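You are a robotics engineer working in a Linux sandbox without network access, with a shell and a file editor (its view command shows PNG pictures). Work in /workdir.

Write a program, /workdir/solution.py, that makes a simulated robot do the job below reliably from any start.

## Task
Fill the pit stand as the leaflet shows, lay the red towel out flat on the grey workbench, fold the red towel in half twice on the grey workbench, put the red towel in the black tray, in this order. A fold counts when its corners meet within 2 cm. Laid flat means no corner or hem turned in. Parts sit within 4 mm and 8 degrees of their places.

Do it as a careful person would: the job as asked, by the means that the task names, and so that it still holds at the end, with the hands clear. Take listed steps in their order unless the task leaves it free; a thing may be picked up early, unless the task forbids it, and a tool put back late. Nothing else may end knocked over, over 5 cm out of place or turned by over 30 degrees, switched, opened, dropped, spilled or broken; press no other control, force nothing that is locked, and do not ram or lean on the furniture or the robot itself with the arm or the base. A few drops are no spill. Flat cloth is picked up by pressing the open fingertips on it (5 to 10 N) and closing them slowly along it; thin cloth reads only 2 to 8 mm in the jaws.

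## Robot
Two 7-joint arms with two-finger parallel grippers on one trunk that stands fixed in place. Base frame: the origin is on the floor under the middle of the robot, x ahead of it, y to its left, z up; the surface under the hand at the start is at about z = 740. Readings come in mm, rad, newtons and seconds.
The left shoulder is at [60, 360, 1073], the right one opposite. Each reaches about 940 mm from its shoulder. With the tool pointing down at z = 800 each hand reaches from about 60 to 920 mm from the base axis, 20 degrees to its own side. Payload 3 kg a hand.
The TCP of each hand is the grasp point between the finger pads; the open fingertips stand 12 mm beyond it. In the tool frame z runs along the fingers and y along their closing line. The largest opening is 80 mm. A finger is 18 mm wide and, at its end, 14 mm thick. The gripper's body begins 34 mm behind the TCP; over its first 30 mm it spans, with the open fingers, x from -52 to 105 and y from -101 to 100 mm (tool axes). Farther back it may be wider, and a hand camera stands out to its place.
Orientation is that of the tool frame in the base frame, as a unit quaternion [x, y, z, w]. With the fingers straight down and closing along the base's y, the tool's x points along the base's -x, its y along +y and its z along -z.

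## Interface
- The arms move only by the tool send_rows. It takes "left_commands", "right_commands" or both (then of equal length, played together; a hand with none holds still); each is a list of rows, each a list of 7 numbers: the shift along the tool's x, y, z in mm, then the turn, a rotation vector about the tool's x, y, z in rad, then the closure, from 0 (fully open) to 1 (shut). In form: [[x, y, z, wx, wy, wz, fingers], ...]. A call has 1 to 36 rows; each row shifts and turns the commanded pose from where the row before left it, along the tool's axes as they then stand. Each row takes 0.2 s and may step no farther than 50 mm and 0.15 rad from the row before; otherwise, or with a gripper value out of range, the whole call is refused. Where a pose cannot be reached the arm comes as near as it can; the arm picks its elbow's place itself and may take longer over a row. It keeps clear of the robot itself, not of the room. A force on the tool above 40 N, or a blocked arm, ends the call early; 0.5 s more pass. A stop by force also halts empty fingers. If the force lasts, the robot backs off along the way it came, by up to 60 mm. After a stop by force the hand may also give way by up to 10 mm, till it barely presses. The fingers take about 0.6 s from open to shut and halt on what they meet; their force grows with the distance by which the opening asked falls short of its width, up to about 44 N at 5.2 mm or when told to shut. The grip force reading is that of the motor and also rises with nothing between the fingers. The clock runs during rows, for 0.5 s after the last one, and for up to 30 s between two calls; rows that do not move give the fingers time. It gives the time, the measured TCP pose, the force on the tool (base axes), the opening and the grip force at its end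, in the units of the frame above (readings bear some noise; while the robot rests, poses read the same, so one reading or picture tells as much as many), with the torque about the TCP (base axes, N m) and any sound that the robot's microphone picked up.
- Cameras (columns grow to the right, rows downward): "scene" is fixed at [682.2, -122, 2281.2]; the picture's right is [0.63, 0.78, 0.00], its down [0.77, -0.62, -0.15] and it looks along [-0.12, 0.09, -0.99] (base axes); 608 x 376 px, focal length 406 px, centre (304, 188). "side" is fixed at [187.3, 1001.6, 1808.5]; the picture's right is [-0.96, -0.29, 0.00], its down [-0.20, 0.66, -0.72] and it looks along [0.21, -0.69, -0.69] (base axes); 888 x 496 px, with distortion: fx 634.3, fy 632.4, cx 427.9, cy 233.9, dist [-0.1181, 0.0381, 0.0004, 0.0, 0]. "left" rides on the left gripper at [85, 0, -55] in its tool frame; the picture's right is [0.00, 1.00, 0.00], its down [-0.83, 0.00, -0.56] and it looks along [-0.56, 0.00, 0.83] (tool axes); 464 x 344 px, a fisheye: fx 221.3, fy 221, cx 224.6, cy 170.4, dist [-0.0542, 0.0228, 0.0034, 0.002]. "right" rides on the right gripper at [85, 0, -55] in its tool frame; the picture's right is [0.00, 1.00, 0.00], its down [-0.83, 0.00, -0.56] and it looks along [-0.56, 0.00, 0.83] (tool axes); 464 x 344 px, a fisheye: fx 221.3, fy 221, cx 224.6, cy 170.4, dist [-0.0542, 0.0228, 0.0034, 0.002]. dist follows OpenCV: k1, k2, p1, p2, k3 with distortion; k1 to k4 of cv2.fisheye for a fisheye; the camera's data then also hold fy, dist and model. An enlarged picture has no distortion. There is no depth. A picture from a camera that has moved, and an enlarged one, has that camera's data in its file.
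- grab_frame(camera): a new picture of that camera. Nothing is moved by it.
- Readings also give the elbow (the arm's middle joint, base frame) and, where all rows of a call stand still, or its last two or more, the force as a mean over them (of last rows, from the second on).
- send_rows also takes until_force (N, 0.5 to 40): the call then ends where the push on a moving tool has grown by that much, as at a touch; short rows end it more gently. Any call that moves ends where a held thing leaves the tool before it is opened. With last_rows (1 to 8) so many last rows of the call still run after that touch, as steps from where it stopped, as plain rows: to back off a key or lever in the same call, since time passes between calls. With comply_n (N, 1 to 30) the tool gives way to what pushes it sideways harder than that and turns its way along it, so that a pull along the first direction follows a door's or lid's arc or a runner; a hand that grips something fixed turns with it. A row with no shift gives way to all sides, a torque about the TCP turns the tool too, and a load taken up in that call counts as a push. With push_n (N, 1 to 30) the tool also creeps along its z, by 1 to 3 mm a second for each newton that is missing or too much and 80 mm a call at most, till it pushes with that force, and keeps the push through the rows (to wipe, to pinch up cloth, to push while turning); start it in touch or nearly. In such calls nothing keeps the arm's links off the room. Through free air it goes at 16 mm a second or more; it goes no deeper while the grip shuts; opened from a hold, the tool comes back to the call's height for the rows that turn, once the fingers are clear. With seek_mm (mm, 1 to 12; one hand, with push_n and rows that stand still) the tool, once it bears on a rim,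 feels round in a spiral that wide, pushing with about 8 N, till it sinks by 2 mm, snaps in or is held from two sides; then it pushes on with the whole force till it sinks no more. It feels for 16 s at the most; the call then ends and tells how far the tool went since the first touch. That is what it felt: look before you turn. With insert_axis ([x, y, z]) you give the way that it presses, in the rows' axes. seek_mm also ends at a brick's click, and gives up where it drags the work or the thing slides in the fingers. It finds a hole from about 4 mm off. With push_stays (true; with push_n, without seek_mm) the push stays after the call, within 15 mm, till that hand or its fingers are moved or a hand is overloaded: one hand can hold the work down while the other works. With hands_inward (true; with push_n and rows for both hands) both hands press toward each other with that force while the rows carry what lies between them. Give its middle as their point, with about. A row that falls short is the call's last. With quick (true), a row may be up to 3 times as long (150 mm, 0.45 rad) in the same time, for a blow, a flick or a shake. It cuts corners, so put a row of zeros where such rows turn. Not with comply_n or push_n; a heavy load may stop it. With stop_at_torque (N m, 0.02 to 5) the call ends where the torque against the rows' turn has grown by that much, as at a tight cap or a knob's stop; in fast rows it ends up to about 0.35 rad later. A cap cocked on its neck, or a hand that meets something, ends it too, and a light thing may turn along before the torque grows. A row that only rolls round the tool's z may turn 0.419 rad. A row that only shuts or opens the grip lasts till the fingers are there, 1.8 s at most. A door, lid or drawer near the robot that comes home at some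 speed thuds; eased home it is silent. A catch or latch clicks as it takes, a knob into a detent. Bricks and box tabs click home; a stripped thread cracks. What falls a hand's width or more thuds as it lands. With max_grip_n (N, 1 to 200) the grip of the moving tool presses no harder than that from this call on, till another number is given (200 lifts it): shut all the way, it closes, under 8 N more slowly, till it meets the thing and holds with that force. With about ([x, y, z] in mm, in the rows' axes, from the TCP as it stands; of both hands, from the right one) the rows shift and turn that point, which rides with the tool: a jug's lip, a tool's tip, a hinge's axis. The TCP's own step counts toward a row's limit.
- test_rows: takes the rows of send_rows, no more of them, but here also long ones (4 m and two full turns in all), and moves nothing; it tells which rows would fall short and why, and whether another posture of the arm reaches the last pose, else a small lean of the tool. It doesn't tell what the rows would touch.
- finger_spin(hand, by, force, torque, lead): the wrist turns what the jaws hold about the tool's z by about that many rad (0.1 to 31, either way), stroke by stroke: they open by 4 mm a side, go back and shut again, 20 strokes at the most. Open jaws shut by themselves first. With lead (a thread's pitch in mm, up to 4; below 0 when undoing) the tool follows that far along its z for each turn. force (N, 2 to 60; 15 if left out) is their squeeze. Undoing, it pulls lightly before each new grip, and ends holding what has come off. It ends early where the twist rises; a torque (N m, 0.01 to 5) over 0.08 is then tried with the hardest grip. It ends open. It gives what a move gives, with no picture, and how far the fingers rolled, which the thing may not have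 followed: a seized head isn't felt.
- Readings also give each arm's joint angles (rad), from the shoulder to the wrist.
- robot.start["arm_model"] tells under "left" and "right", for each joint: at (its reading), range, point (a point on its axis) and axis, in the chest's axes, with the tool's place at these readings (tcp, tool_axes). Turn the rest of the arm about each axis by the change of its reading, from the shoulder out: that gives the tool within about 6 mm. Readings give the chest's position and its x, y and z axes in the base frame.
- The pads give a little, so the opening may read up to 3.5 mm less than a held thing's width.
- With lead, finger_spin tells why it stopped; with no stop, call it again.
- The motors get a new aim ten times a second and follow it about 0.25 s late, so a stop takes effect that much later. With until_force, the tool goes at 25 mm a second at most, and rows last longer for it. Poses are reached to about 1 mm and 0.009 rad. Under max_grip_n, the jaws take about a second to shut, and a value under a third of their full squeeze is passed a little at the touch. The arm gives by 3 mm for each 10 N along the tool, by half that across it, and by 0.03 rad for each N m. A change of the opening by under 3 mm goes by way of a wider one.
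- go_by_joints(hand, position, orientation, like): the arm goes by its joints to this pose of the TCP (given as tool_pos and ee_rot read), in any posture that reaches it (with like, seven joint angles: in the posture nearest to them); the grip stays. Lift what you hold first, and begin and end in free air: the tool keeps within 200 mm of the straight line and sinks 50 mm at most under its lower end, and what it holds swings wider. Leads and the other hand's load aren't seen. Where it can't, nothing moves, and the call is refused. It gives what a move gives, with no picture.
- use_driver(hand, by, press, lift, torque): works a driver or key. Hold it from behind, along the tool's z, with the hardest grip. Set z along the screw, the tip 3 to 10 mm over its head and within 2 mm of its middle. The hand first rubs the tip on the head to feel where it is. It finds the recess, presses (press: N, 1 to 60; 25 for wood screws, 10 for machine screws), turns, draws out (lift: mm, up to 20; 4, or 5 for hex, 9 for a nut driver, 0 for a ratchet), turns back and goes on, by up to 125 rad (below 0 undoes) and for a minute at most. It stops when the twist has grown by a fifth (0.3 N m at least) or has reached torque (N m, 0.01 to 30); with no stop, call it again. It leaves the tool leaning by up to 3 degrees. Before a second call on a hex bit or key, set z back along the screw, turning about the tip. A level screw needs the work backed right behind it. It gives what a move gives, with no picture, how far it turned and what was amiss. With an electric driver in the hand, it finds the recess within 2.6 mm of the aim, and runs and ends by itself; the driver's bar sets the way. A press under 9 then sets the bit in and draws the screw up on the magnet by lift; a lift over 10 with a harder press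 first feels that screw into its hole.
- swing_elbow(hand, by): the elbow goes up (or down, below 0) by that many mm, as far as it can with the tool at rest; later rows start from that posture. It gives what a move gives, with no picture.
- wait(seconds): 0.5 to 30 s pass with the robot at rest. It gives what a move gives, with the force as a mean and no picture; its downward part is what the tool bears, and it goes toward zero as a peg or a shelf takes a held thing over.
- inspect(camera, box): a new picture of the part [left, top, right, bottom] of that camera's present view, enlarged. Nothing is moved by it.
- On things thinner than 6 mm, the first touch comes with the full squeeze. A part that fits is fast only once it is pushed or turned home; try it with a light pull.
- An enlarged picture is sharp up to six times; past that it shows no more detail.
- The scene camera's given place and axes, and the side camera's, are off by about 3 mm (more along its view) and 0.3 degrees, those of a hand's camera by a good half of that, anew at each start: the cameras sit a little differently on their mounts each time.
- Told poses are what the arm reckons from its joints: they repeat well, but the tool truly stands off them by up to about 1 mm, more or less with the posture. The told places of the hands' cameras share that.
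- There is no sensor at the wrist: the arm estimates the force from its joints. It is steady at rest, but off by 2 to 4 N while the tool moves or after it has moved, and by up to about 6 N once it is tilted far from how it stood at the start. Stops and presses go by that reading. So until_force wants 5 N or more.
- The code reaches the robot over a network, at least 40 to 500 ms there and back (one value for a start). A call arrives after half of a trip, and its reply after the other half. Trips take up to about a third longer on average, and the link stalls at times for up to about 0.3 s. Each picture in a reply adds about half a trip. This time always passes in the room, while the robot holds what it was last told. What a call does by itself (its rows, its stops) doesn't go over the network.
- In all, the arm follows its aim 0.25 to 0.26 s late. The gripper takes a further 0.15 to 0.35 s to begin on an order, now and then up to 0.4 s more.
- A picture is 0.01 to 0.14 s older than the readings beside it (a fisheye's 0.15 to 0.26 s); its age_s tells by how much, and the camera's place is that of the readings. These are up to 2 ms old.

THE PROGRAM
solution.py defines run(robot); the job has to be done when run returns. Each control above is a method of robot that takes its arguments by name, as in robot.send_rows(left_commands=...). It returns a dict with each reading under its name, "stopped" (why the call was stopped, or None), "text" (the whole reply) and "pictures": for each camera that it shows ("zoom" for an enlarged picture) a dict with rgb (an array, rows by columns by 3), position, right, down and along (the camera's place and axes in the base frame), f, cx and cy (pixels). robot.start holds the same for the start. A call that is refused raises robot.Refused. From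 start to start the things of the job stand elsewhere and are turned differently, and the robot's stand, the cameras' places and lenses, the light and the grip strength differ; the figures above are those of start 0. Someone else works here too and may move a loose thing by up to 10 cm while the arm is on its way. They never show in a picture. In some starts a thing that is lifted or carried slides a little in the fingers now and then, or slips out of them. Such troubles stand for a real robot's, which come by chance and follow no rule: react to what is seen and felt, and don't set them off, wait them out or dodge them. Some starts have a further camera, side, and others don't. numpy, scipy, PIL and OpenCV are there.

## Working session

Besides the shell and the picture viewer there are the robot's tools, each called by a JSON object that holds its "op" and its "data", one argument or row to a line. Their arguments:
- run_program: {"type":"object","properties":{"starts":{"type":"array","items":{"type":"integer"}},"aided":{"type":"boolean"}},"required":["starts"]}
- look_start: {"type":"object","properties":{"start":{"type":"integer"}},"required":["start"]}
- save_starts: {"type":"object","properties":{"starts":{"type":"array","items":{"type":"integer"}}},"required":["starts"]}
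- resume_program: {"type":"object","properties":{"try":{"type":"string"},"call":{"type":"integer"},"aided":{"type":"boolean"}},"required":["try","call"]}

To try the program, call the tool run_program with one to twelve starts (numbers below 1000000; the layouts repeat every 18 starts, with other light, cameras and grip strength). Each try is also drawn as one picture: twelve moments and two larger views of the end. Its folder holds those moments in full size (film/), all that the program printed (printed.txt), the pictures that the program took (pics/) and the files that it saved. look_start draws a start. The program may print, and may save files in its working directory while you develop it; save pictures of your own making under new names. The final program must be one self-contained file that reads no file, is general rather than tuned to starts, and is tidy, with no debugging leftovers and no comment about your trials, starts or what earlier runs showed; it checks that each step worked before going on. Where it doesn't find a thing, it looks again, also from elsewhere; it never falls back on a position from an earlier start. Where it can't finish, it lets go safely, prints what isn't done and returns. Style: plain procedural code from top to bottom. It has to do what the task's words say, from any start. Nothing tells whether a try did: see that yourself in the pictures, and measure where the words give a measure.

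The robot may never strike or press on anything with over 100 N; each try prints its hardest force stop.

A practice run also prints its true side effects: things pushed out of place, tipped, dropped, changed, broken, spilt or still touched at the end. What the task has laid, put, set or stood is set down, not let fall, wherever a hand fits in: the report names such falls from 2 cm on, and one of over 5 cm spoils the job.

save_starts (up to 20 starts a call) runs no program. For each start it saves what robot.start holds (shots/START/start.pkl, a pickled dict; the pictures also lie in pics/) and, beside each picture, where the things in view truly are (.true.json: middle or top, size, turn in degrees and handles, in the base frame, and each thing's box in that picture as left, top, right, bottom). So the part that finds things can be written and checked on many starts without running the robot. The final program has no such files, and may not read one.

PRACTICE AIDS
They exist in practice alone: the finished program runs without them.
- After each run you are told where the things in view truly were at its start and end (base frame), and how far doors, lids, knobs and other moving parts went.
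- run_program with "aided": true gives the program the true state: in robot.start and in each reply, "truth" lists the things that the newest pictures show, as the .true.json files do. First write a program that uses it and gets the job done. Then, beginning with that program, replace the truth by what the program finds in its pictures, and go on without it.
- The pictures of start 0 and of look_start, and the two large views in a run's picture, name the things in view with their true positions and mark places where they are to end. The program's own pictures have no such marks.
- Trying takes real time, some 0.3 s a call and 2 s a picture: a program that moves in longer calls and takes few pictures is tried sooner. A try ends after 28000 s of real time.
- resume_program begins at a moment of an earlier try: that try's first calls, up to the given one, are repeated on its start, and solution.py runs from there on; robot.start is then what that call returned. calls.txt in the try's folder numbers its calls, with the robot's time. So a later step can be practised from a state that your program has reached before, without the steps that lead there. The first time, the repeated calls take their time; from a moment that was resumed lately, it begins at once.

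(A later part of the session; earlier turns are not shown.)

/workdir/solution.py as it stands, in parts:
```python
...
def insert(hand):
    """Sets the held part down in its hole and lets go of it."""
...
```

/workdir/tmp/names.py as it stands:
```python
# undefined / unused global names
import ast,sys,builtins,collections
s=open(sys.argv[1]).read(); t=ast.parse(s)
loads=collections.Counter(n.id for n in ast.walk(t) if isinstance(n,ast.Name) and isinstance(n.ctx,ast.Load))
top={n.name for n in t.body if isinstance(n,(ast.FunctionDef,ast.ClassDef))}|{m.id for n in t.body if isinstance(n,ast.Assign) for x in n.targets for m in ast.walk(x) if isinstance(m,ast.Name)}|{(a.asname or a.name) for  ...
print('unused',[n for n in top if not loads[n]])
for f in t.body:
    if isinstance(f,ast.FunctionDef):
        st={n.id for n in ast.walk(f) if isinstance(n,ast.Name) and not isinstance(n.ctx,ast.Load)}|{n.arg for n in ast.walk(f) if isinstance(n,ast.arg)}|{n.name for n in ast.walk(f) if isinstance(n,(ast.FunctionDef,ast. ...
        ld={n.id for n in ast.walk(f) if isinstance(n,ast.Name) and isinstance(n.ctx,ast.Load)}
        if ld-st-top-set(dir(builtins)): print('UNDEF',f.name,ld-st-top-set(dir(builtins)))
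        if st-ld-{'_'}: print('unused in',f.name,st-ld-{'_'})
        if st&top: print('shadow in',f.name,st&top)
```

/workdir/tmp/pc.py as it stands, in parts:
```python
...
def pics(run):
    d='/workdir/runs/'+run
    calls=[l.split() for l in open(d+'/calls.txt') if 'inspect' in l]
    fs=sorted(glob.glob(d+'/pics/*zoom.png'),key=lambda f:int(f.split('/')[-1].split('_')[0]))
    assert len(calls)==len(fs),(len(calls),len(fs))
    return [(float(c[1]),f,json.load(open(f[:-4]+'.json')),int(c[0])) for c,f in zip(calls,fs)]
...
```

{"op": "run_program", "data": {
  "starts": [214,215,216,217,218,219,220,221,222,223]
}}

```text
start 214: the program ran to its end; ended at 1755 s after 1114 calls; force stops 0; side effects: none; picture: runs/050_start214/film.png
truly, at the start (base frame, mm): pit stand middle [383.0, 282.0, 751.0], turned -92.0 degrees; red oil tube middle [545.0, 433.0, 779.0], turned 161.0 degrees; yellow oil tube middle [561.0, 5.0, 779.0], turned 46.0 degrees; green oil tube middle [719.0, 119.0, 779.0], turned 142.0 degrees; hard case battery middle [703.0, 366.0, 749.0], turned 130.0 degrees; hard case battery middle [724.0, 290.0, 769.0], turned 86.0 degrees; purple nut driver middle [546.0, 240.0, 754.0], turned -90.0 degrees; orange nut driver middle [546.0, 336.0, 754.0], turned -90.0 degrees; teal nut driver middle [546.0, 144.0, 754.0], turned -90.0 degrees; pink nut driver middle [546.0, 288.0, 754.0], turned -90.0 degrees; silver nut driver middle [546.0, 192.0, 754.0], turned -90.0 degrees; red towel middle [731.0, -392.0, 758.0], its own corners [[708.0, -377.0, 743.0], [632.0, -460.0, 743.0], [840.0, -467.0, 743.0], [747.0, -238.0, 744.0]], 38% lying open; grey workbench top [720.0, -10.0, 740.0], turned 90.0 degrees; towel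 tray top [436.0, -356.0, 744.0], turned -90.0 degrees; pit kit board middle [580.0, 240.0, 743.0], turned -90.0 degrees; orange t-shirt middle [720.0, 483.0, 774.0], its own corners (two of the hem, then the upper outer ends) [[724.0, 565.0, 742.0], [743.0, 489.0, 741.0], [621.0, 468.0, 741.0], [793.0, 545.0, 743.0]], the middle of its top edge [666.0, 393.0, 742.0], 17% lying open
truly, at the end (base frame, mm): pit stand middle [383.0, 282.0, 751.0], turned -92.0 degrees; red oil tube middle [410.0, 359.0, 784.0], turned -176.0 degrees; yellow oil tube middle [409.0, 317.0, 784.0], turned 153.0 degrees; green oil tube middle [409.0, 275.0, 784.0], turned -137.0 degrees; hard case battery middle [407.0, 197.0, 774.0], turned -91.0 degrees; hard case battery middle [408.0, 235.0, 774.0], turned 89.0 degrees; purple nut driver middle [357.0, 369.0, 791.0], turned 88.0 degrees; orange nut driver middle [356.0, 326.0, 791.0], turned 29.0 degrees; teal nut driver middle [355.0, 283.0, 791.0], turned -31.0 degrees; pink nut driver middle [354.0, 240.0, 791.0], turned 29.0 degrees; silver nut driver middle [352.0, 197.0, 791.0], turned -32.0 degrees; red towel middle [446.0, -368.0, 755.0], its own corners [[517.0, -303.0, 765.0], [533.0, -308.0, 758.0], [528.0, -306.0, 753.0], [528.0, -303.0, 747.0]], 26% lying open; grey workbench top [720.0, -10.0, 740.0], turned 90.0 degrees; towel tray top [439.0, -358.0, 744.0], turned -90.0 degrees; black tray middle [439.0, -358.0, 755.0], turned -90.0 degrees
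The stand is filled, and the towel lies folded in the tray, its corners about 17 mm apart.

start 215: the program ran to its end; ended at 900 s after 575 calls; force stops 0; side effects: none; picture: runs/050_start215/film.png
truly, at the start (base frame, mm): pit stand middle [342.0, 185.0, 751.0], turned 82.0 degrees; red oil tube middle [655.0, 54.0, 779.0], turned -23.0 degrees; yellow oil tube middle [660.0, 168.0, 779.0], turned 30.0 degrees; green oil tube middle [602.0, 191.0, 785.0], turned -96.0 degrees; hard case battery middle [383.0, 349.0, 769.0], turned 97.0 degrees; hard case battery middle [556.0, -6.0, 769.0], turned 130.0 degrees; purple nut driver middle [496.0, 190.0, 754.0], turned -90.0 degrees; orange nut driver middle [496.0, 286.0, 754.0], turned -90.0 degrees; teal nut driver middle [496.0, 94.0, 754.0], turned -90.0 degrees; pink nut driver middle [496.0, 238.0, 754.0], turned -90.0 degrees; silver nut driver middle [496.0, 142.0, 754.0], turned -90.0 degrees; red towel middle [671.0, -391.0, 759.0], its own corners [[648.0, -380.0, 743.0], [589.0, -477.0, 743.0], [809.0, -439.0, 744.0], [651.0, -240.0, 744.0]], 38% lying open; grey workbench top [670.0, -60.0, 740.0], turned 90.0 degrees; towel tray top [386.0, -367.0, 744.0], turned -92.0 degrees; black tray middle [386.0, -367.0, 755.0], turned -92.0 degrees; pit kit board middle [530.0, 190.0, 743.0], turned -90.0 degrees
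truly, at the end (base frame, mm): pit stand middle [342.0, 183.0, 751.0], turned 82.0 degrees; red oil tube middle [305.0, 110.0, 784.0], turned -102.0 degrees; yellow oil tube middle [312.0, 151.0, 784.0], turned -53.0 degrees; green oil tube middle [317.0, 193.0, 784.0], turned 107.0 degrees; hard case battery middle [327.0, 270.0, 774.0], turned -98.0 degrees; hard case battery middle [322.0, 233.0, 774.0], turned -98.0 degrees; purple nut driver middle [358.0, 94.0, 791.0], turned -158.0 degrees; orange nut driver middle [364.0, 136.0, 791.0], turned 142.0 degrees; teal nut driver middle [369.0, 180.0, 791.0], turned 142.0 degrees; pink nut driver middle [375.0, 222.0, 791.0], turned 142.0 degrees; silver nut driver middle [381.0, 265.0, 791.0], turned 142.0 degrees; red towel middle [391.0, -374.0, 756.0], its own corners [[468.0, -303.0, 747.0], [470.0, -312.0, 754.0], [475.0, -314.0, 759.0], [466.0, -306.0, 767.0]], 27% lying open; grey workbench top [670.0, -60.0, 740.0], turned 90.0 degrees; towel tray top [388.0, -368.0, 744.0], turned -92.0 degrees; black tray middle [388.0, -368.0, 755.0], turned -92.0 degrees
The stand is filled, and the towel lies folded in the tray, its corners about 17 mm apart.

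start 216: the program ran to its end; ended at 1034 s after 604 calls; force stops 0; side effects: none; picture: runs/050_start216/film.png
truly, at the start (base frame, mm): pit stand middle [379.0, 261.0, 751.0], turned -93.0 degrees; red oil tube middle [669.0, 347.0, 785.0], turned -147.0 degrees; yellow oil tube middle [491.0, 424.0, 779.0], turned -97.0 degrees; green oil tube middle [648.0, 20.0, 779.0], turned -144.0 degrees; hard case battery middle [595.0, -4.0, 769.0], turned 101.0 degrees; hard case battery middle [709.0, 110.0, 769.0], turned 22.0 degrees; purple nut driver middle [546.0, 240.0, 754.0], turned -90.0 degrees; orange nut driver middle [546.0, 336.0, 754.0], turned -90.0 degrees; teal nut driver middle [546.0, 144.0, 754.0], turned -90.0 degrees; pink nut driver middle [546.0, 288.0, 754.0], turned -90.0 degrees; silver nut driver middle [546.0, 192.0, 754.0], turned -90.0 degrees; red towel middle [719.0, -340.0, 758.0], its own corners [[694.0, -332.0, 743.0], [641.0, -430.0, 743.0], [859.0, -381.0, 744.0], [698.0, -188.0, 744.0]], 38% lying open; grey workbench top [720.0, -10.0, 740.0], turned 90.0 degrees; towel tray top [438.0, -352.0, 744.0], turned -89.0 degrees; black tray middle [438.0, -352.0, 755.0], turned -89.0 degrees; pit kit board middle [580.0, 240.0, 743.0], turned -90.0 degrees
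truly, at the end (base frame, mm): pit stand middle [379.0, 261.0, 751.0], turned -93.0 degrees; red oil tube middle [408.0, 337.0, 784.0], turned 152.0 degrees; yellow oil tube middle [407.0, 295.0, 784.0], turned -38.0 degrees; green oil tube middle [404.0, 253.0, 784.0], turned -125.0 degrees; hard case battery middle [401.0, 175.0, 774.0], turned -93.0 degrees; hard case battery middle [403.0, 213.0, 774.0], turned 88.0 degrees; purple nut driver middle [355.0, 348.0, 791.0], turned 88.0 degrees; orange nut driver middle [354.0, 305.0, 791.0], turned 28.0 degrees; teal nut driver middle [351.0, 262.0, 791.0], turned -33.0 degrees; pink nut driver middle [350.0, 219.0, 791.0], turned -153.0 degrees; silver nut driver middle [348.0, 176.0, 791.0], turned 147.0 degrees; red towel middle [428.0, -354.0, 755.0], its own corners [[499.0, -284.0, 747.0], [503.0, -280.0, 752.0], [506.0, -281.0, 758.0], [491.0, -278.0, 768.0]], 27% lying open; grey workbench top [720.0, -10.0, 740.0], turned 90.0 degrees; towel tray top [429.0, -352.0, 744.0], turned -90.0 degrees; black tray middle [429.0, -352.0, 755.0], turned -90.0 degrees
The stand is filled, and the towel lies folded in the tray, its corners about 15 mm apart.

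start 217: the program ran to its end; ended at 901 s after 613 calls; force stops 0; side effects: none; picture: runs/050_start217/film.png
truly, at the start (base frame, mm): pit stand middle [455.0, 257.0, 751.0], turned -100.0 degrees; red oil tube middle [576.0, -14.0, 779.0], turned -140.0 degrees; yellow oil tube middle [736.0, 9.0, 779.0], turned 77.0 degrees; green oil tube middle [426.0, 83.0, 779.0], turned 127.0 degrees; hard case battery middle [610.0, -66.0, 769.0], turned 3.0 degrees; hard case battery middle [776.0, 153.0, 769.0], turned -141.0 degrees; purple nut driver middle [596.0, 190.0, 754.0], turned -90.0 degrees; orange nut driver middle [596.0, 286.0, 754.0], turned -90.0 degrees; teal nut driver middle [596.0, 94.0, 754.0], turned -90.0 degrees; pink nut driver middle [596.0, 238.0, 754.0], turned -90.0 degrees; silver nut driver middle [596.0, 142.0, 754.0], turned -90.0 degrees; red towel middle [773.0, -359.0, 759.0], its own corners [[750.0, -349.0, 743.0], [692.0, -447.0, 743.0], [911.0, -406.0, 744.0], [758.0, -210.0, 744.0]], 39% lying open; grey workbench top [770.0, -60.0, 740.0], turned 90.0 degrees; towel tray top [493.0, -435.0, 744.0], turned -85.0 degrees; black tray middle [493.0, -435.0, 755.0], turned -85.0 degrees; pit kit board middle [630.0, 190.0, 743.0], turned -90.0 degrees
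truly, at the end (base frame, mm): pit stand middle [455.0, 257.0, 751.0], turned -100.0 degrees; red oil tube middle [494.0, 330.0, 784.0], turned -78.0 degrees; yellow oil tube middle [486.0, 288.0, 784.0], turned 86.0 degrees; green oil tube middle [480.0, 246.0, 784.0], turned 176.0 degrees; hard case battery middle [472.0, 207.0, 774.0], turned 80.0 degrees; hard case battery middle [466.0, 170.0, 774.0], turned -99.0 degrees; purple nut driver middle [443.0, 347.0, 791.0], turned -160.0 degrees; orange nut driver middle [435.0, 305.0, 791.0], turned 20.0 degrees; teal nut driver middle [427.0, 262.0, 791.0], turned -39.0 degrees; pink nut driver middle [420.0, 220.0, 791.0], turned 19.0 degrees; silver nut driver middle [412.0, 178.0, 791.0], turned -40.0 degrees; red towel middle [500.0, -444.0, 755.0], its own corners [[576.0, -375.0, 747.0], [578.0, -372.0, 753.0], [581.0, -377.0, 760.0], [566.0, -374.0, 766.0]], 27% lying open; grey workbench top [770.0, -60.0, 740.0], turned 90.0 degrees; towel tray top [493.0, -438.0, 744.0], turned -86.0 degrees; black tray middle [493.0, -438.0, 755.0], turned -86.0 degrees
The stand is filled, and the towel lies folded in the tray, its corners about 16 mm apart.

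start 218: the program ran to its end; ended at 922 s after 585 calls; force stops 0; side effects: none; picture: runs/050_start218/film.png
truly, at the start (base frame, mm): pit stand middle [446.0, 336.0, 751.0], turned -101.0 degrees; red oil tube middle [754.0, 160.0, 779.0], turned -24.0 degrees; yellow oil tube middle [591.0, 508.0, 779.0], turned -92.0 degrees; green oil tube middle [744.0, 327.0, 779.0], turned 42.0 degrees; hard case battery middle [530.0, 484.0, 769.0], turned -163.0 degrees; hard case battery middle [687.0, 141.0, 769.0], turned -6.0 degrees; purple nut driver middle [596.0, 290.0, 754.0], turned -90.0 degrees; orange nut driver middle [596.0, 386.0, 754.0], turned -90.0 degrees; teal nut driver middle [596.0, 194.0, 754.0], turned -90.0 degrees; pink nut driver middle [596.0, 338.0, 754.0], turned -90.0 degrees; silver nut driver middle [596.0, 242.0, 754.0], turned -90.0 degrees; red towel middle [778.0, -360.0, 759.0], its own corners [[756.0, -335.0, 743.0], [670.0, -404.0, 743.0], [888.0, -458.0, 744.0], [825.0, -215.0, 744.0]], 38% lying open; grey workbench top [770.0, 40.0, 740.0], turned 90.0 degrees; towel tray top [489.0, -333.0, 744.0], turned -89.0 degrees; pit kit board middle [630.0, 290.0, 743.0], turned -90.0 degrees; black tray middle [489.0, -333.0, 755.0], turned -89.0 degrees
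truly, at the end (base frame, mm): pit stand middle [443.0, 336.0, 751.0], turned -102.0 degrees; red oil tube middle [485.0, 407.0, 784.0], turned 58.0 degrees; yellow oil tube middle [477.0, 366.0, 784.0], turned -102.0 degrees; green oil tube middle [467.0, 325.0, 784.0], turned 99.0 degrees; hard case battery middle [459.0, 286.0, 774.0], turned -102.0 degrees; hard case battery middle [451.0, 249.0, 774.0], turned 78.0 degrees; purple nut driver middle [434.0, 426.0, 791.0], turned -42.0 degrees; orange nut driver middle [425.0, 385.0, 791.0], turned 18.0 degrees; teal nut driver middle [416.0, 342.0, 791.0], turned -42.0 degrees; pink nut driver middle [408.0, 300.0, 791.0], turned 17.0 degrees; silver nut driver middle [399.0, 258.0, 791.0], turned 18.0 degrees; red towel middle [496.0, -330.0, 756.0], its own corners [[577.0, -258.0, 747.0], [580.0, -267.0, 752.0], [580.0, -269.0, 758.0], [562.0, -263.0, 769.0]], 26% lying open; grey workbench top [770.0, 40.0, 740.0], turned 90.0 degrees; towel tray top [488.0, -331.0, 744.0], turned -90.0 degrees; black tray middle [488.0, -331.0, 755.0], turned -90.0 degrees
The stand is filled, and the towel lies folded in the tray, its corners about 20 mm apart.

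start 219: the program ran to its end; ended at 1660 s after 981 calls; force stops 0; side effects: none; picture: runs/050_start219/film.png
truly, at the start (base frame, mm): pit stand middle [326.0, 386.0, 751.0], turned -86.0 degrees; red oil tube middle [520.0, 205.0, 779.0], turned -15.0 degrees; yellow oil tube middle [646.0, 307.0, 779.0], turned 105.0 degrees; green oil tube middle [576.0, 413.0, 785.0], turned -38.0 degrees; hard case battery middle [683.0, 374.0, 769.0], turned 145.0 degrees; hard case battery middle [410.0, 178.0, 769.0], turned -75.0 degrees; purple nut driver middle [496.0, 340.0, 754.0], turned -90.0 degrees; orange nut driver middle [496.0, 436.0, 754.0], turned -90.0 degrees; teal nut driver middle [496.0, 244.0, 754.0], turned -90.0 degrees; pink nut driver middle [496.0, 388.0, 754.0], turned -90.0 degrees; silver nut driver middle [496.0, 292.0, 754.0], turned -90.0 degrees; red towel middle [699.0, -229.0, 759.0], its own corners [[665.0, -208.0, 743.0], [618.0, -326.0, 743.0], [835.0, -288.0, 744.0], [668.0, -76.0, 744.0]], 42% lying open; grey workbench top [670.0, 90.0, 740.0], turned 90.0 degrees; towel tray top [393.0, -282.0, 744.0], turned -96.0 degrees; pit kit board middle [530.0, 340.0, 743.0], turned -90.0 degrees; black tray middle [393.0, -282.0, 755.0], turned -96.0 degrees
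truly, at the end (base frame, mm): pit stand middle [326.0, 386.0, 751.0], turned -86.0 degrees; red oil tube middle [346.0, 465.0, 784.0], turned -84.0 degrees; yellow oil tube middle [349.0, 423.0, 784.0], turned 171.0 degrees; green oil tube middle [352.0, 381.0, 784.0], turned 87.0 degrees; hard case battery middle [359.0, 303.0, 774.0], turned -86.0 degrees; hard case battery middle [355.0, 341.0, 774.0], turned -86.0 degrees; purple nut driver middle [292.0, 469.0, 791.0], turned 92.0 degrees; orange nut driver middle [296.0, 426.0, 791.0], turned -146.0 degrees; teal nut driver middle [299.0, 383.0, 791.0], turned 94.0 degrees; pink nut driver middle [302.0, 341.0, 791.0], turned 35.0 degrees; silver nut driver middle [305.0, 297.0, 791.0], turned 34.0 degrees; red towel middle [378.0, -301.0, 757.0], its own corners [[456.0, -243.0, 762.0], [466.0, -240.0, 760.0], [464.0, -235.0, 747.0], [456.0, -243.0, 768.0]], 27% lying open; grey workbench top [670.0, 90.0, 740.0], turned 90.0 degrees; towel tray top [389.0, -287.0, 744.0], turned -96.0 degrees; black tray middle [389.0, -287.0, 755.0], turned -96.0 degrees
The stand is filled, and the towel lies folded in the tray, its corners about 17 mm apart.

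start 220: the program ran to its end; ended at 1039 s after 574 calls; force stops 0; side effects: none; picture: runs/050_start220/film.png
truly, at the start (base frame, mm): pit stand middle [387.0, 262.0, 751.0], turned -97.0 degrees; red oil tube middle [724.0, 90.0, 779.0], turned 100.0 degrees; yellow oil tube middle [573.0, 404.0, 779.0], turned 76.0 degrees; green oil tube middle [717.0, 183.0, 779.0], turned -37.0 degrees; hard case battery middle [543.0, 86.0, 769.0], turned -61.0 degrees; hard case battery middle [718.0, 257.0, 769.0], turned 145.0 degrees; purple nut driver middle [546.0, 240.0, 754.0], turned -90.0 degrees; orange nut driver middle [546.0, 336.0, 754.0], turned -90.0 degrees; teal nut driver middle [546.0, 144.0, 754.0], turned -90.0 degrees; pink nut driver middle [546.0, 288.0, 754.0], turned -90.0 degrees; silver nut driver middle [546.0, 192.0, 754.0], turned -90.0 degrees; red towel middle [735.0, -366.0, 758.0], its own corners [[715.0, -350.0, 743.0], [627.0, -408.0, 743.0], [859.0, -451.0, 744.0], [787.0, -225.0, 744.0]], 36% lying open; grey workbench top [720.0, -10.0, 740.0], turned 90.0 degrees; towel tray top [435.0, -377.0, 744.0], turned -91.0 degrees; pit kit board middle [580.0, 240.0, 743.0], turned -90.0 degrees; black tray middle [435.0, -377.0, 755.0], turned -91.0 degrees
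truly, at the end (base frame, mm): pit stand middle [386.0, 262.0, 751.0], turned -96.0 degrees; red oil tube middle [421.0, 336.0, 784.0], turned -163.0 degrees; yellow oil tube middle [415.0, 294.0, 784.0], turned 71.0 degrees; green oil tube middle [411.0, 252.0, 784.0], turned -11.0 degrees; hard case battery middle [402.0, 176.0, 774.0], turned 84.0 degrees; hard case battery middle [406.0, 213.0, 774.0], turned -96.0 degrees; purple nut driver middle [367.0, 350.0, 791.0], turned -96.0 degrees; orange nut driver middle [363.0, 308.0, 791.0], turned -37.0 degrees; teal nut driver middle [358.0, 264.0, 791.0], turned -36.0 degrees; pink nut driver middle [354.0, 222.0, 791.0], turned 24.0 degrees; silver nut driver middle [348.0, 179.0, 791.0], turned -36.0 degrees; red towel middle [434.0, -383.0, 756.0], its own corners [[512.0, -303.0, 751.0], [513.0, -322.0, 753.0], [506.0, -315.0, 757.0], [506.0, -316.0, 767.0]], 27% lying open; grey workbench top [720.0, -10.0, 740.0], turned 90.0 degrees; towel tray top [429.0, -381.0, 744.0], turned -92.0 degrees; black tray middle [429.0, -381.0, 755.0], turned -92.0 degrees
The stand is filled, and the towel lies folded in the tray, its corners about 18 mm apart.

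start 221: the program ran to its end; ended at 1972 s after 1138 calls; force stops 0; side effects: none; picture: runs/050_start221/film.png
truly, at the start (base frame, mm): pit stand middle [332.0, 299.0, 751.0], turned -95.0 degrees; red oil tube middle [669.0, 175.0, 779.0], turned 86.0 degrees; yellow oil tube middle [480.0, 156.0, 779.0], turned 0.0 degrees; green oil tube middle [673.0, 223.0, 779.0], turned 12.0 degrees; hard case battery middle [586.0, 377.0, 775.0], turned -158.0 degrees; hard case battery middle [650.0, 355.0, 769.0], turned 6.0 degrees; purple nut driver middle [496.0, 290.0, 754.0], turned -90.0 degrees; orange nut driver middle [496.0, 386.0, 754.0], turned -90.0 degrees; teal nut driver middle [496.0, 194.0, 754.0], turned -90.0 degrees; pink nut driver middle [496.0, 338.0, 754.0], turned -90.0 degrees; silver nut driver middle [496.0, 242.0, 754.0], turned -90.0 degrees; red towel middle [686.0, -277.0, 758.0], its own corners [[669.0, -256.0, 743.0], [577.0, -318.0, 743.0], [793.0, -379.0, 743.0], [739.0, -134.0, 744.0]], 37% lying open; grey workbench top [670.0, 40.0, 740.0], turned 90.0 degrees; towel tray top [397.0, -271.0, 744.0], turned -80.0 degrees; pit kit board middle [530.0, 290.0, 743.0], turned -90.0 degrees; pit stand leaflet middle [835.0, 201.0, 873.0], turned -95.0 degrees
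truly, at the end (base frame, mm): pit stand middle [332.0, 298.0, 751.0], turned -94.0 degrees; red oil tube middle [363.0, 374.0, 784.0], turned -160.0 degrees; yellow oil tube middle [360.0, 331.0, 784.0], turned -153.0 degrees; green oil tube middle [358.0, 290.0, 784.0], turned 80.0 degrees; hard case battery middle [351.0, 212.0, 774.0], turned -95.0 degrees; hard case battery middle [354.0, 250.0, 774.0], turned 86.0 degrees; purple nut driver middle [311.0, 386.0, 791.0], turned 146.0 degrees; orange nut driver middle [307.0, 343.0, 791.0], turned 25.0 degrees; teal nut driver middle [304.0, 300.0, 791.0], turned 25.0 degrees; pink nut driver middle [301.0, 257.0, 791.0], turned 26.0 degrees; silver nut driver middle [297.0, 215.0, 791.0], turned 26.0 degrees; red towel middle [401.0, -292.0, 756.0], its own corners [[464.0, -206.0, 747.0], [452.0, -213.0, 770.0], [469.0, -216.0, 763.0], [466.0, -210.0, 758.0]], 27% lying open; grey workbench top [670.0, 40.0, 740.0], turned 90.0 degrees; towel tray top [403.0, -272.0, 744.0], turned -81.0 degrees; black tray middle [403.0, -272.0, 755.0], turned -81.0 degrees
The stand is filled, and the towel lies folded in the tray, its corners about 16 mm apart.

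start 222: the program ran to its end; ended at 1085 s after 707 calls; force stops 0; side effects: none; picture: runs/050_start222/film.png
truly, at the start (base frame, mm): pit stand middle [347.0, 393.0, 751.0], turned -91.0 degrees; red oil tube middle [540.0, 24.0, 779.0], turned 47.0 degrees; yellow oil tube middle [661.0, 339.0, 779.0], turned -126.0 degrees; green oil tube middle [667.0, 290.0, 779.0], turned -157.0 degrees; hard case battery middle [601.0, 156.0, 769.0], turned 86.0 degrees; hard case battery middle [394.0, 214.0, 769.0], turned 71.0 degrees; purple nut driver middle [496.0, 290.0, 754.0], turned -90.0 degrees; orange nut driver middle [496.0, 386.0, 754.0], turned -90.0 degrees; teal nut driver middle [496.0, 194.0, 754.0], turned -90.0 degrees; pink nut driver middle [496.0, 338.0, 754.0], turned -90.0 degrees; silver nut driver middle [496.0, 242.0, 754.0], turned -90.0 degrees; red towel middle [681.0, -319.0, 758.0], its own corners [[659.0, -302.0, 743.0], [576.0, -370.0, 743.0], [800.0, -406.0, 744.0], [726.0, -185.0, 744.0]], 36% lying open; grey workbench top [670.0, 40.0, 740.0], turned 90.0 degrees; towel tray top [383.0, -277.0, 744.0], turned -92.0 degrees; pit kit board middle [530.0, 290.0, 743.0], turned -90.0 degrees; pit stand leaflet middle [839.0, 215.0, 873.0], turned -80.0 degrees
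truly, at the end (base frame, mm): pit stand middle [347.0, 391.0, 751.0], turned -91.0 degrees; red oil tube middle [374.0, 470.0, 784.0], turned -150.0 degrees; yellow oil tube middle [373.0, 426.0, 784.0], turned -131.0 degrees; green oil tube middle [372.0, 385.0, 784.0], turned -130.0 degrees; hard case battery middle [372.0, 345.0, 774.0], turned -91.0 degrees; hard case battery middle [371.0, 307.0, 774.0], turned 89.0 degrees; purple nut driver middle [320.0, 478.0, 791.0], turned 149.0 degrees; orange nut driver middle [320.0, 434.0, 791.0], turned -91.0 degrees; teal nut driver middle [319.0, 392.0, 791.0], turned 29.0 degrees; pink nut driver middle [318.0, 348.0, 791.0], turned 29.0 degrees; silver nut driver middle [317.0, 305.0, 791.0], turned 29.0 degrees; red towel middle [383.0, -281.0, 756.0], its own corners [[466.0, -213.0, 747.0], [466.0, -221.0, 753.0], [467.0, -223.0, 759.0], [453.0, -216.0, 767.0]], 26% lying open; grey workbench top [670.0, 40.0, 740.0], turned 90.0 degrees; towel tray top [377.0, -273.0, 744.0], turned -94.0 degrees; black tray middle [377.0, -273.0, 755.0], turned -94.0 degrees
The stand is filled, and the towel lies folded in the tray, its corners about 17 mm apart.

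start 223: the program ran to its end; ended at 870 s after 559 calls; force stops 0; side effects: none; picture: runs/050_start223/film.png
truly, at the start (base frame, mm): pit stand middle [394.0, 264.0, 751.0], turned -85.0 degrees; red oil tube middle [500.0, 91.0, 779.0], turned 121.0 degrees; yellow oil tube middle [576.0, 465.0, 779.0], turned -32.0 degrees; green oil tube middle [559.0, 65.0, 779.0], turned 178.0 degrees; hard case battery middle [669.0, 254.0, 775.0], turned 131.0 degrees; hard case battery middle [704.0, 345.0, 769.0], turned -166.0 degrees; purple nut driver middle [546.0, 240.0, 754.0], turned -90.0 degrees; orange nut driver middle [546.0, 336.0, 754.0], turned -90.0 degrees; teal nut driver middle [546.0, 144.0, 754.0], turned -90.0 degrees; pink nut driver middle [546.0, 288.0, 754.0], turned -90.0 degrees; silver nut driver middle [546.0, 192.0, 754.0], turned -90.0 degrees; red towel middle [723.0, -408.0, 759.0], its own corners [[709.0, -388.0, 743.0], [619.0, -460.0, 743.0], [827.0, -511.0, 744.0], [744.0, -276.0, 743.0]], 35% lying open; grey workbench top [720.0, -10.0, 740.0], turned 90.0 degrees; towel tray top [438.0, -249.0, 744.0], turned -93.0 degrees; pit kit board middle [580.0, 240.0, 743.0], turned -90.0 degrees; black tray middle [438.0, -249.0, 755.0], turned -93.0 degrees
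truly, at the end (base frame, mm): pit stand middle [392.0, 264.0, 751.0], turned -86.0 degrees; red oil tube middle [412.0, 344.0, 784.0], turned -175.0 degrees; yellow oil tube middle [415.0, 302.0, 784.0], turned 5.0 degrees; green oil tube middle [419.0, 260.0, 784.0], turned -134.0 degrees; hard case battery middle [421.0, 220.0, 774.0], turned -85.0 degrees; hard case battery middle [425.0, 183.0, 774.0], turned -84.0 degrees; purple nut driver middle [358.0, 348.0, 791.0], turned 154.0 degrees; orange nut driver middle [361.0, 305.0, 791.0], turned 34.0 degrees; teal nut driver middle [365.0, 262.0, 791.0], turned -27.0 degrees; pink nut driver middle [368.0, 220.0, 791.0], turned 34.0 degrees; silver nut driver middle [371.0, 176.0, 791.0], turned -25.0 degrees; red towel middle [428.0, -256.0, 756.0], its own corners [[503.0, -184.0, 747.0], [510.0, -192.0, 751.0], [509.0, -189.0, 757.0], [501.0, -192.0, 772.0]], 26% lying open; grey workbench top [720.0, -10.0, 740.0], turned 90.0 degrees; towel tray top [430.0, -251.0, 744.0], turned -93.0 degrees; black tray middle [430.0, -251.0, 755.0], turned -93.0 degrees
The stand is filled, and the towel lies folded in the tray, its corners about 15 mm apart.
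```

```bash
cd /workdir && cmp solution.py runs/050_start223/solution.py && cat > tmp/z21.py <<'E'
import numpy as np,glob,json,sys
sys.path.insert(0,'tmp'); import mont,pc
from PIL import Image
C={214:[[517,-303,765],[533,-308,758],[528,-306,753],[528,-303,747]],215:[[468,-303,747],[470,-312,754],[475,-314,759],[466,-306,767]],216:[[499,-284,747],[503,-280,752],[506,-281,758],[491,-278,768]],217:[[576,-375,747],[578,-372,753],[581,-377,760],[566,-374,766]],218:[[577,-258,747],[580,-267,752],[580,-269,758],[562,-263,769]],219:[[456,-243,762],[466,-240,760],[464,-235,747],[456,-243,768]],220:[[512,-303,751],[513,-322,753],[506,-315,757],[506,-316,767]],221:[[464,-206,747],[452,-213,770],[469,-216,763],[466,-210,758]],222:[[466,-213,747],[466,-221,753],[467,-223,759],[453,-216,767]],223:[[503,-184,747],[510,-192,751],[509,-189,757],[501,-192,772]]}
ims=[]
for s,c in C.items():
    c=np.array(c,float); d=c-c[:,None]
    P=pc.pics('050_start%d'%s); T=[p[0] for p in P if p[2]['position'][2]>1500]
    groups=[round(t) for a,t in zip([-99]+T,T) if t-a>15]
    print(s,'level %.1f 3d %.1f'%(np.linalg.norm(d[...,:2],axis=2).max(),np.linalg.norm(d,axis=2).max()),'overhead looks',groups)
    ims.append(sorted(glob.glob('runs/050_start%d/film/*.png'%s))[-1])
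print(sorted(glob.glob('runs/050_start223/film/*')))
W=Image.new('RGB',(1920,1200))
for i,s in enumerate(C): W.paste(Image.open('runs/050_start%d/film.png'%s).crop((960,400,1280,600)).resize((640,400),Image.LANCZOS).crop((80,0,560,400)),(i%4*480,i//4*400))
W.save('tmp/m.png')
E
python3 tmp/z21.py; grep -n -i "trial\|debug\|start [0-9]\|earlier run\|open(" solution.py | head; sed -n 1,22p solution.py; cat runs/050_start214/printed.txt
```

```text
214 level 16.8 3d 21.1 overhead looks [7, 544, 575, 604, 656, 707, 775, 837, 890, 942, 994, 1063, 1118, 1169, 1218, 1278, 1342, 1397, 1454, 1508, 1558, 1623, 1681]
215 level 13.0 3d 20.3 overhead looks [6, 550, 580, 606, 657, 705, 769, 823]
216 level 15.3 3d 23.3 overhead looks [9, 428, 522, 693, 723, 784, 839, 909, 963]
217 level 15.3 3d 21.5 overhead looks [8, 530, 564, 588, 613, 660, 708, 774, 824]
218 level 19.0 3d 27.1 overhead looks [6, 543, 571, 604, 630, 685, 735, 799, 852]
219 level 11.3 3d 23.9 overhead looks [7, 320, 400, 797, 828, 882, 935, 1005, 1066, 1122, 1183, 1215, 1274, 1341, 1394, 1451, 1524, 1581]
220 level 19.0 3d 21.5 overhead looks [9, 339, 616, 650, 686, 749, 809, 888, 954]
221 level 17.3 3d 26.9 overhead looks [7, 574, 607, 665, 722, 777, 847, 908, 970, 1035, 1091, 1164, 1224, 1317, 1352, 1390, 1419, 1476, 1529, 1582, 1642, 1692, 1747, 1822, 1892]
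222 level 15.7 3d 24.0 overhead looks [7, 184, 401, 444, 696, 728, 757, 816, 872, 942, 1001]
223 level 10.6 3d 26.3 overhead looks [7, 508, 539, 576, 628, 683, 750, 801]
['runs/050_start223/film/00_0s.png', 'runs/050_start223/film/01_48s.png', 'runs/050_start223/film/02_85s.png', 'runs/050_start223/film/03_110s.png', 'runs/050_start223/film/04_155s.png', 'runs/050_start223/film/05_210s.png', 'runs/050_start223/film/06_291s.png', 'runs/050_start223/film/07_361s.png', 'runs/050_start223/film/08_498s.png', 'runs/050_start223/film/09_618s.png', 'runs/050_start223/film/10_814s.png', 'runs/050_start223/film/11_870s.png']
"""Fill the pit stand, lay the red towel flat, fold it twice and put it in the tray.

Lengths are in mm. A pose is a 4 x 4 matrix in the base frame. Angles are in degrees,
except for joint angles and rotation vectors.
"""
import contextlib
import itertools

import cv2
import numpy as np
from scipy import ndimage
from scipy.spatial.transform import Rotation

HANDS = ('left', 'right')
OTHER = {'left': 'right', 'right': 'left'}
SIDE = {'left': 1.0, 'right': -1.0}
BENCH_Z = 740.0
HOVER_Z = BENCH_Z + 210.0
UP = np.array([0.0, 0.0, 1.0])
FULL_OPENING = 80.0

# What the program has learned so far in this run.
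The stand is filled, and the towel lies folded in the tray, its corners about 17 mm apart.
```

View /workdir/tmp/m.png

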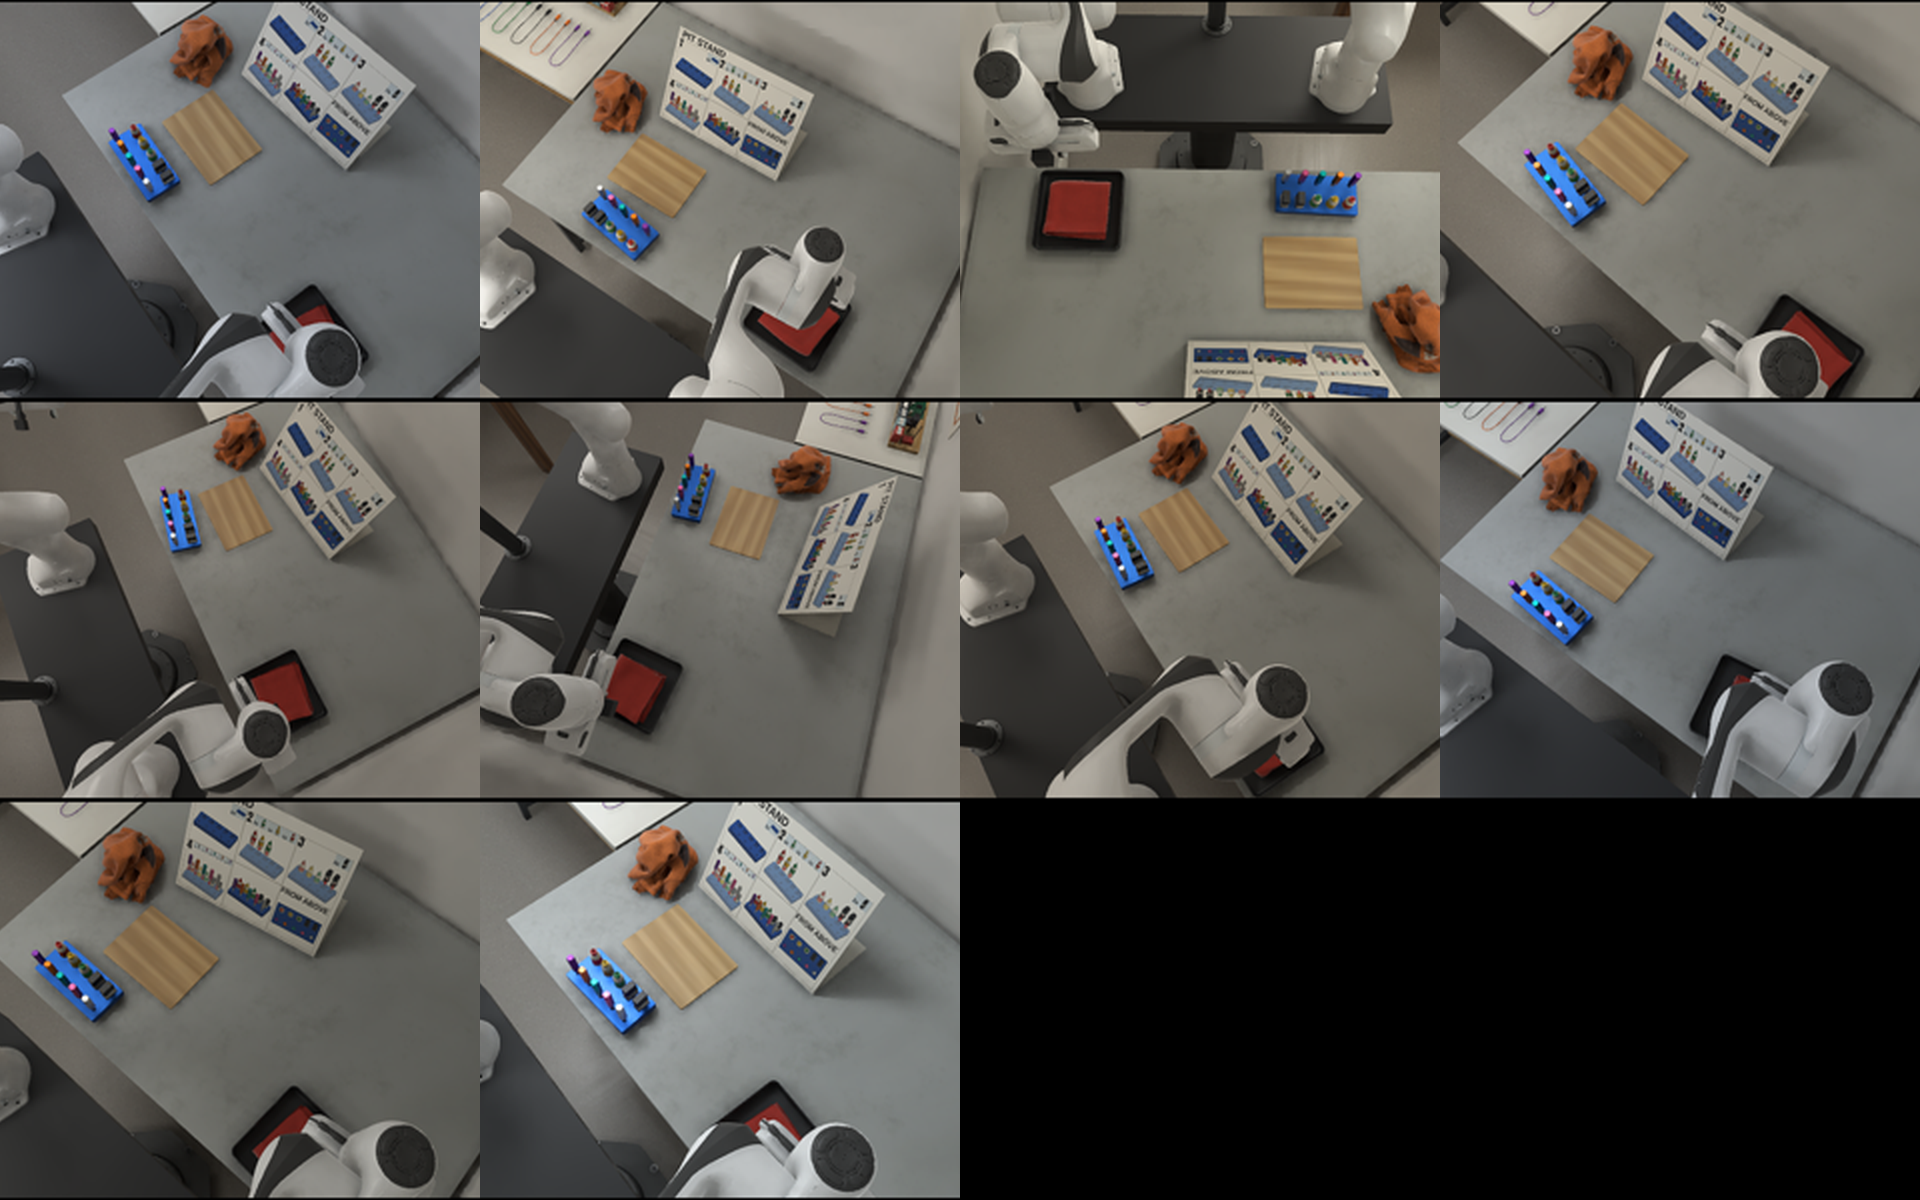

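```bash
cd /workdir && cat > tmp/z22.py <<'E'
import sys
sys.path.insert(0,'tmp'); import mont,pc
fs=[]
for s,t in [(216,428),(216,522),(219,320),(219,400),(220,339),(222,184),(222,401),(222,444)]:
    P=[p for p in pc.pics('050_start%d'%s) if p[2]['position'][2]<1500]
    Q=[p for p in P if p[0]<t][-3:]+[p for p in P if p[0]>t][:1]
    print(s,t,[q[0] for q in Q]); fs+=[q[1] for q in Q]
mont.m(fs,'tmp/m.png',245,270,8)
E
python3 tmp/z22.py; python3 tmp/names.py solution.py; cmp solution.py tmp/sol_050.py && echo same
```

```text
216 428 [397.2, 405.5, 412.6, 443.2]
216 522 [495.8, 500.4, 507.6, 564.6]
219 320 [306.3, 310.2, 312.8, 336.7]
219 400 [371.9, 375.2, 382.7, 410.4]
220 339 [304.7, 312.4, 319.3, 357.6]
222 184 [156.9, 163.3, 171.4, 201.0]
222 401 [352.1, 379.1, 386.1, 420.2]
222 444 [386.1, 420.2, 427.3, 455.0]
unused ['run']
same
```

View /workdir/tmp/m.png

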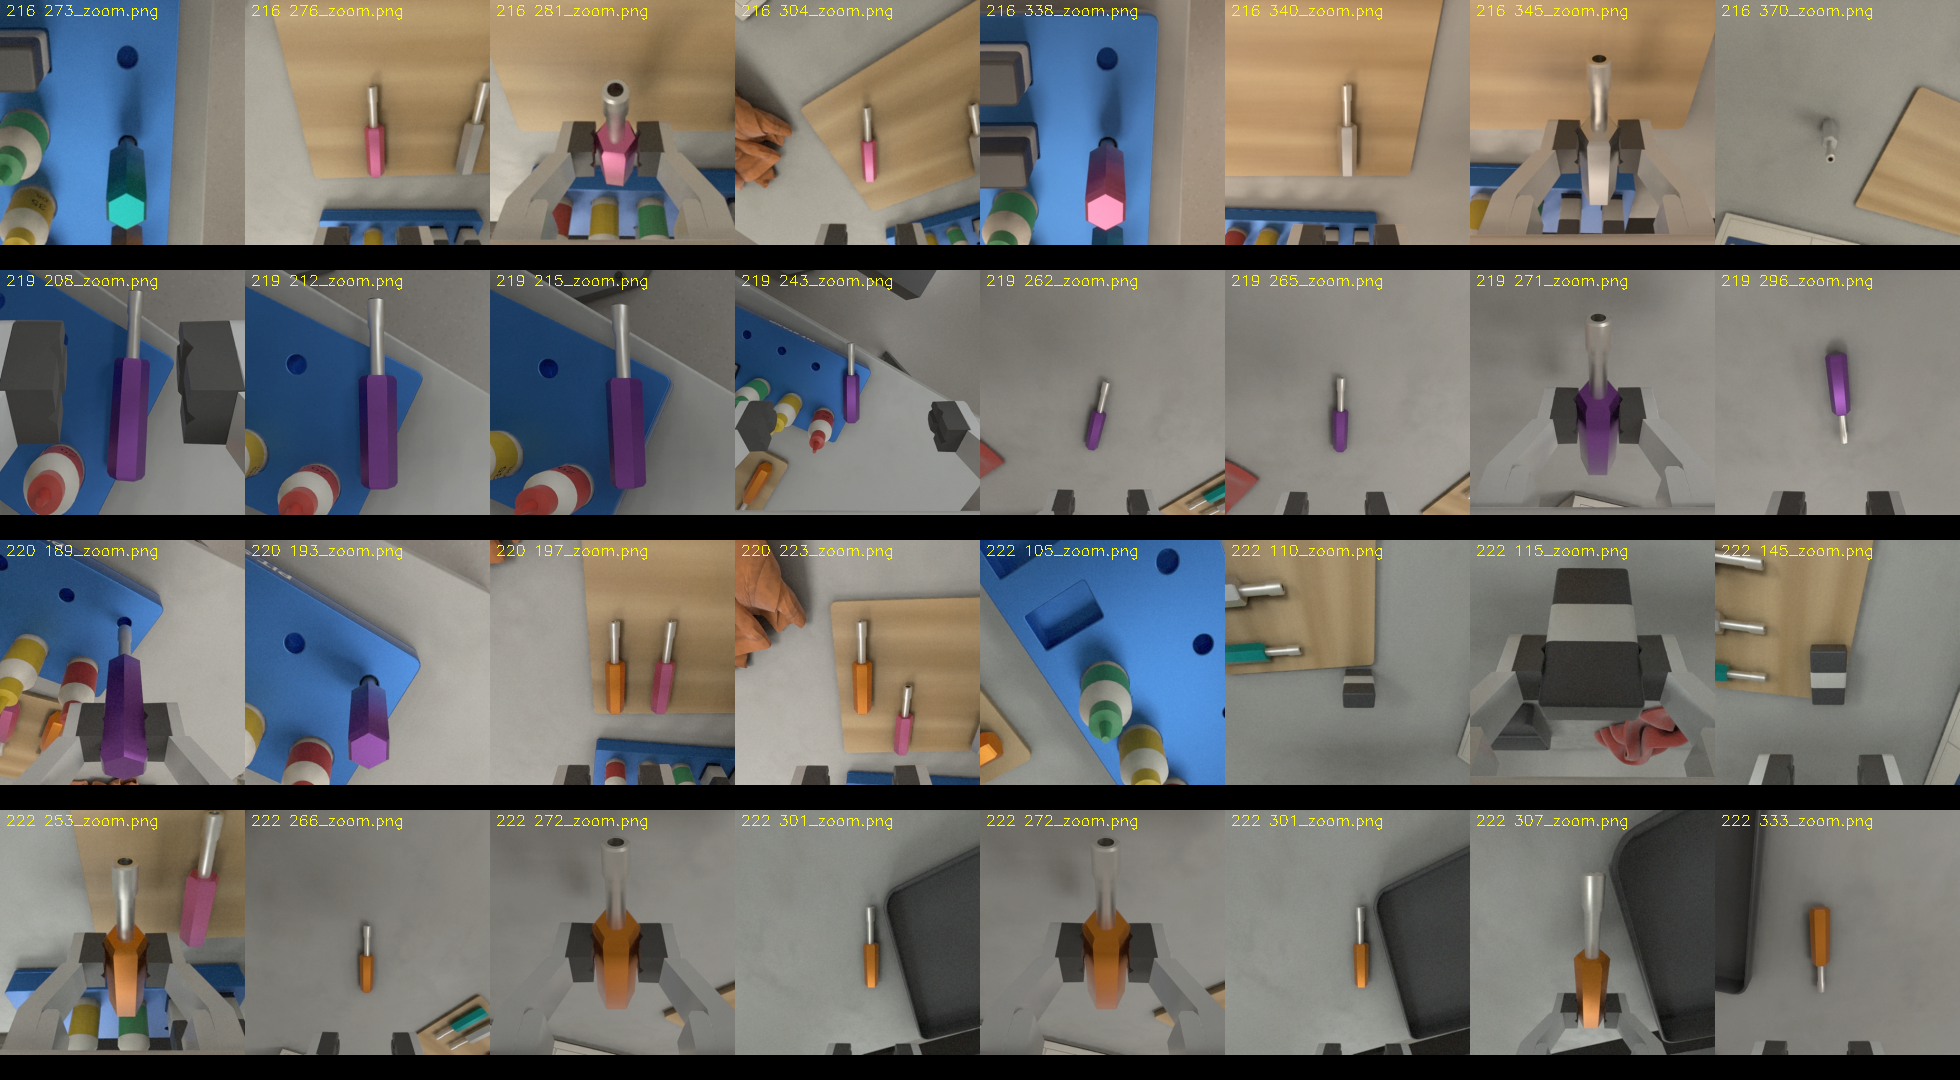

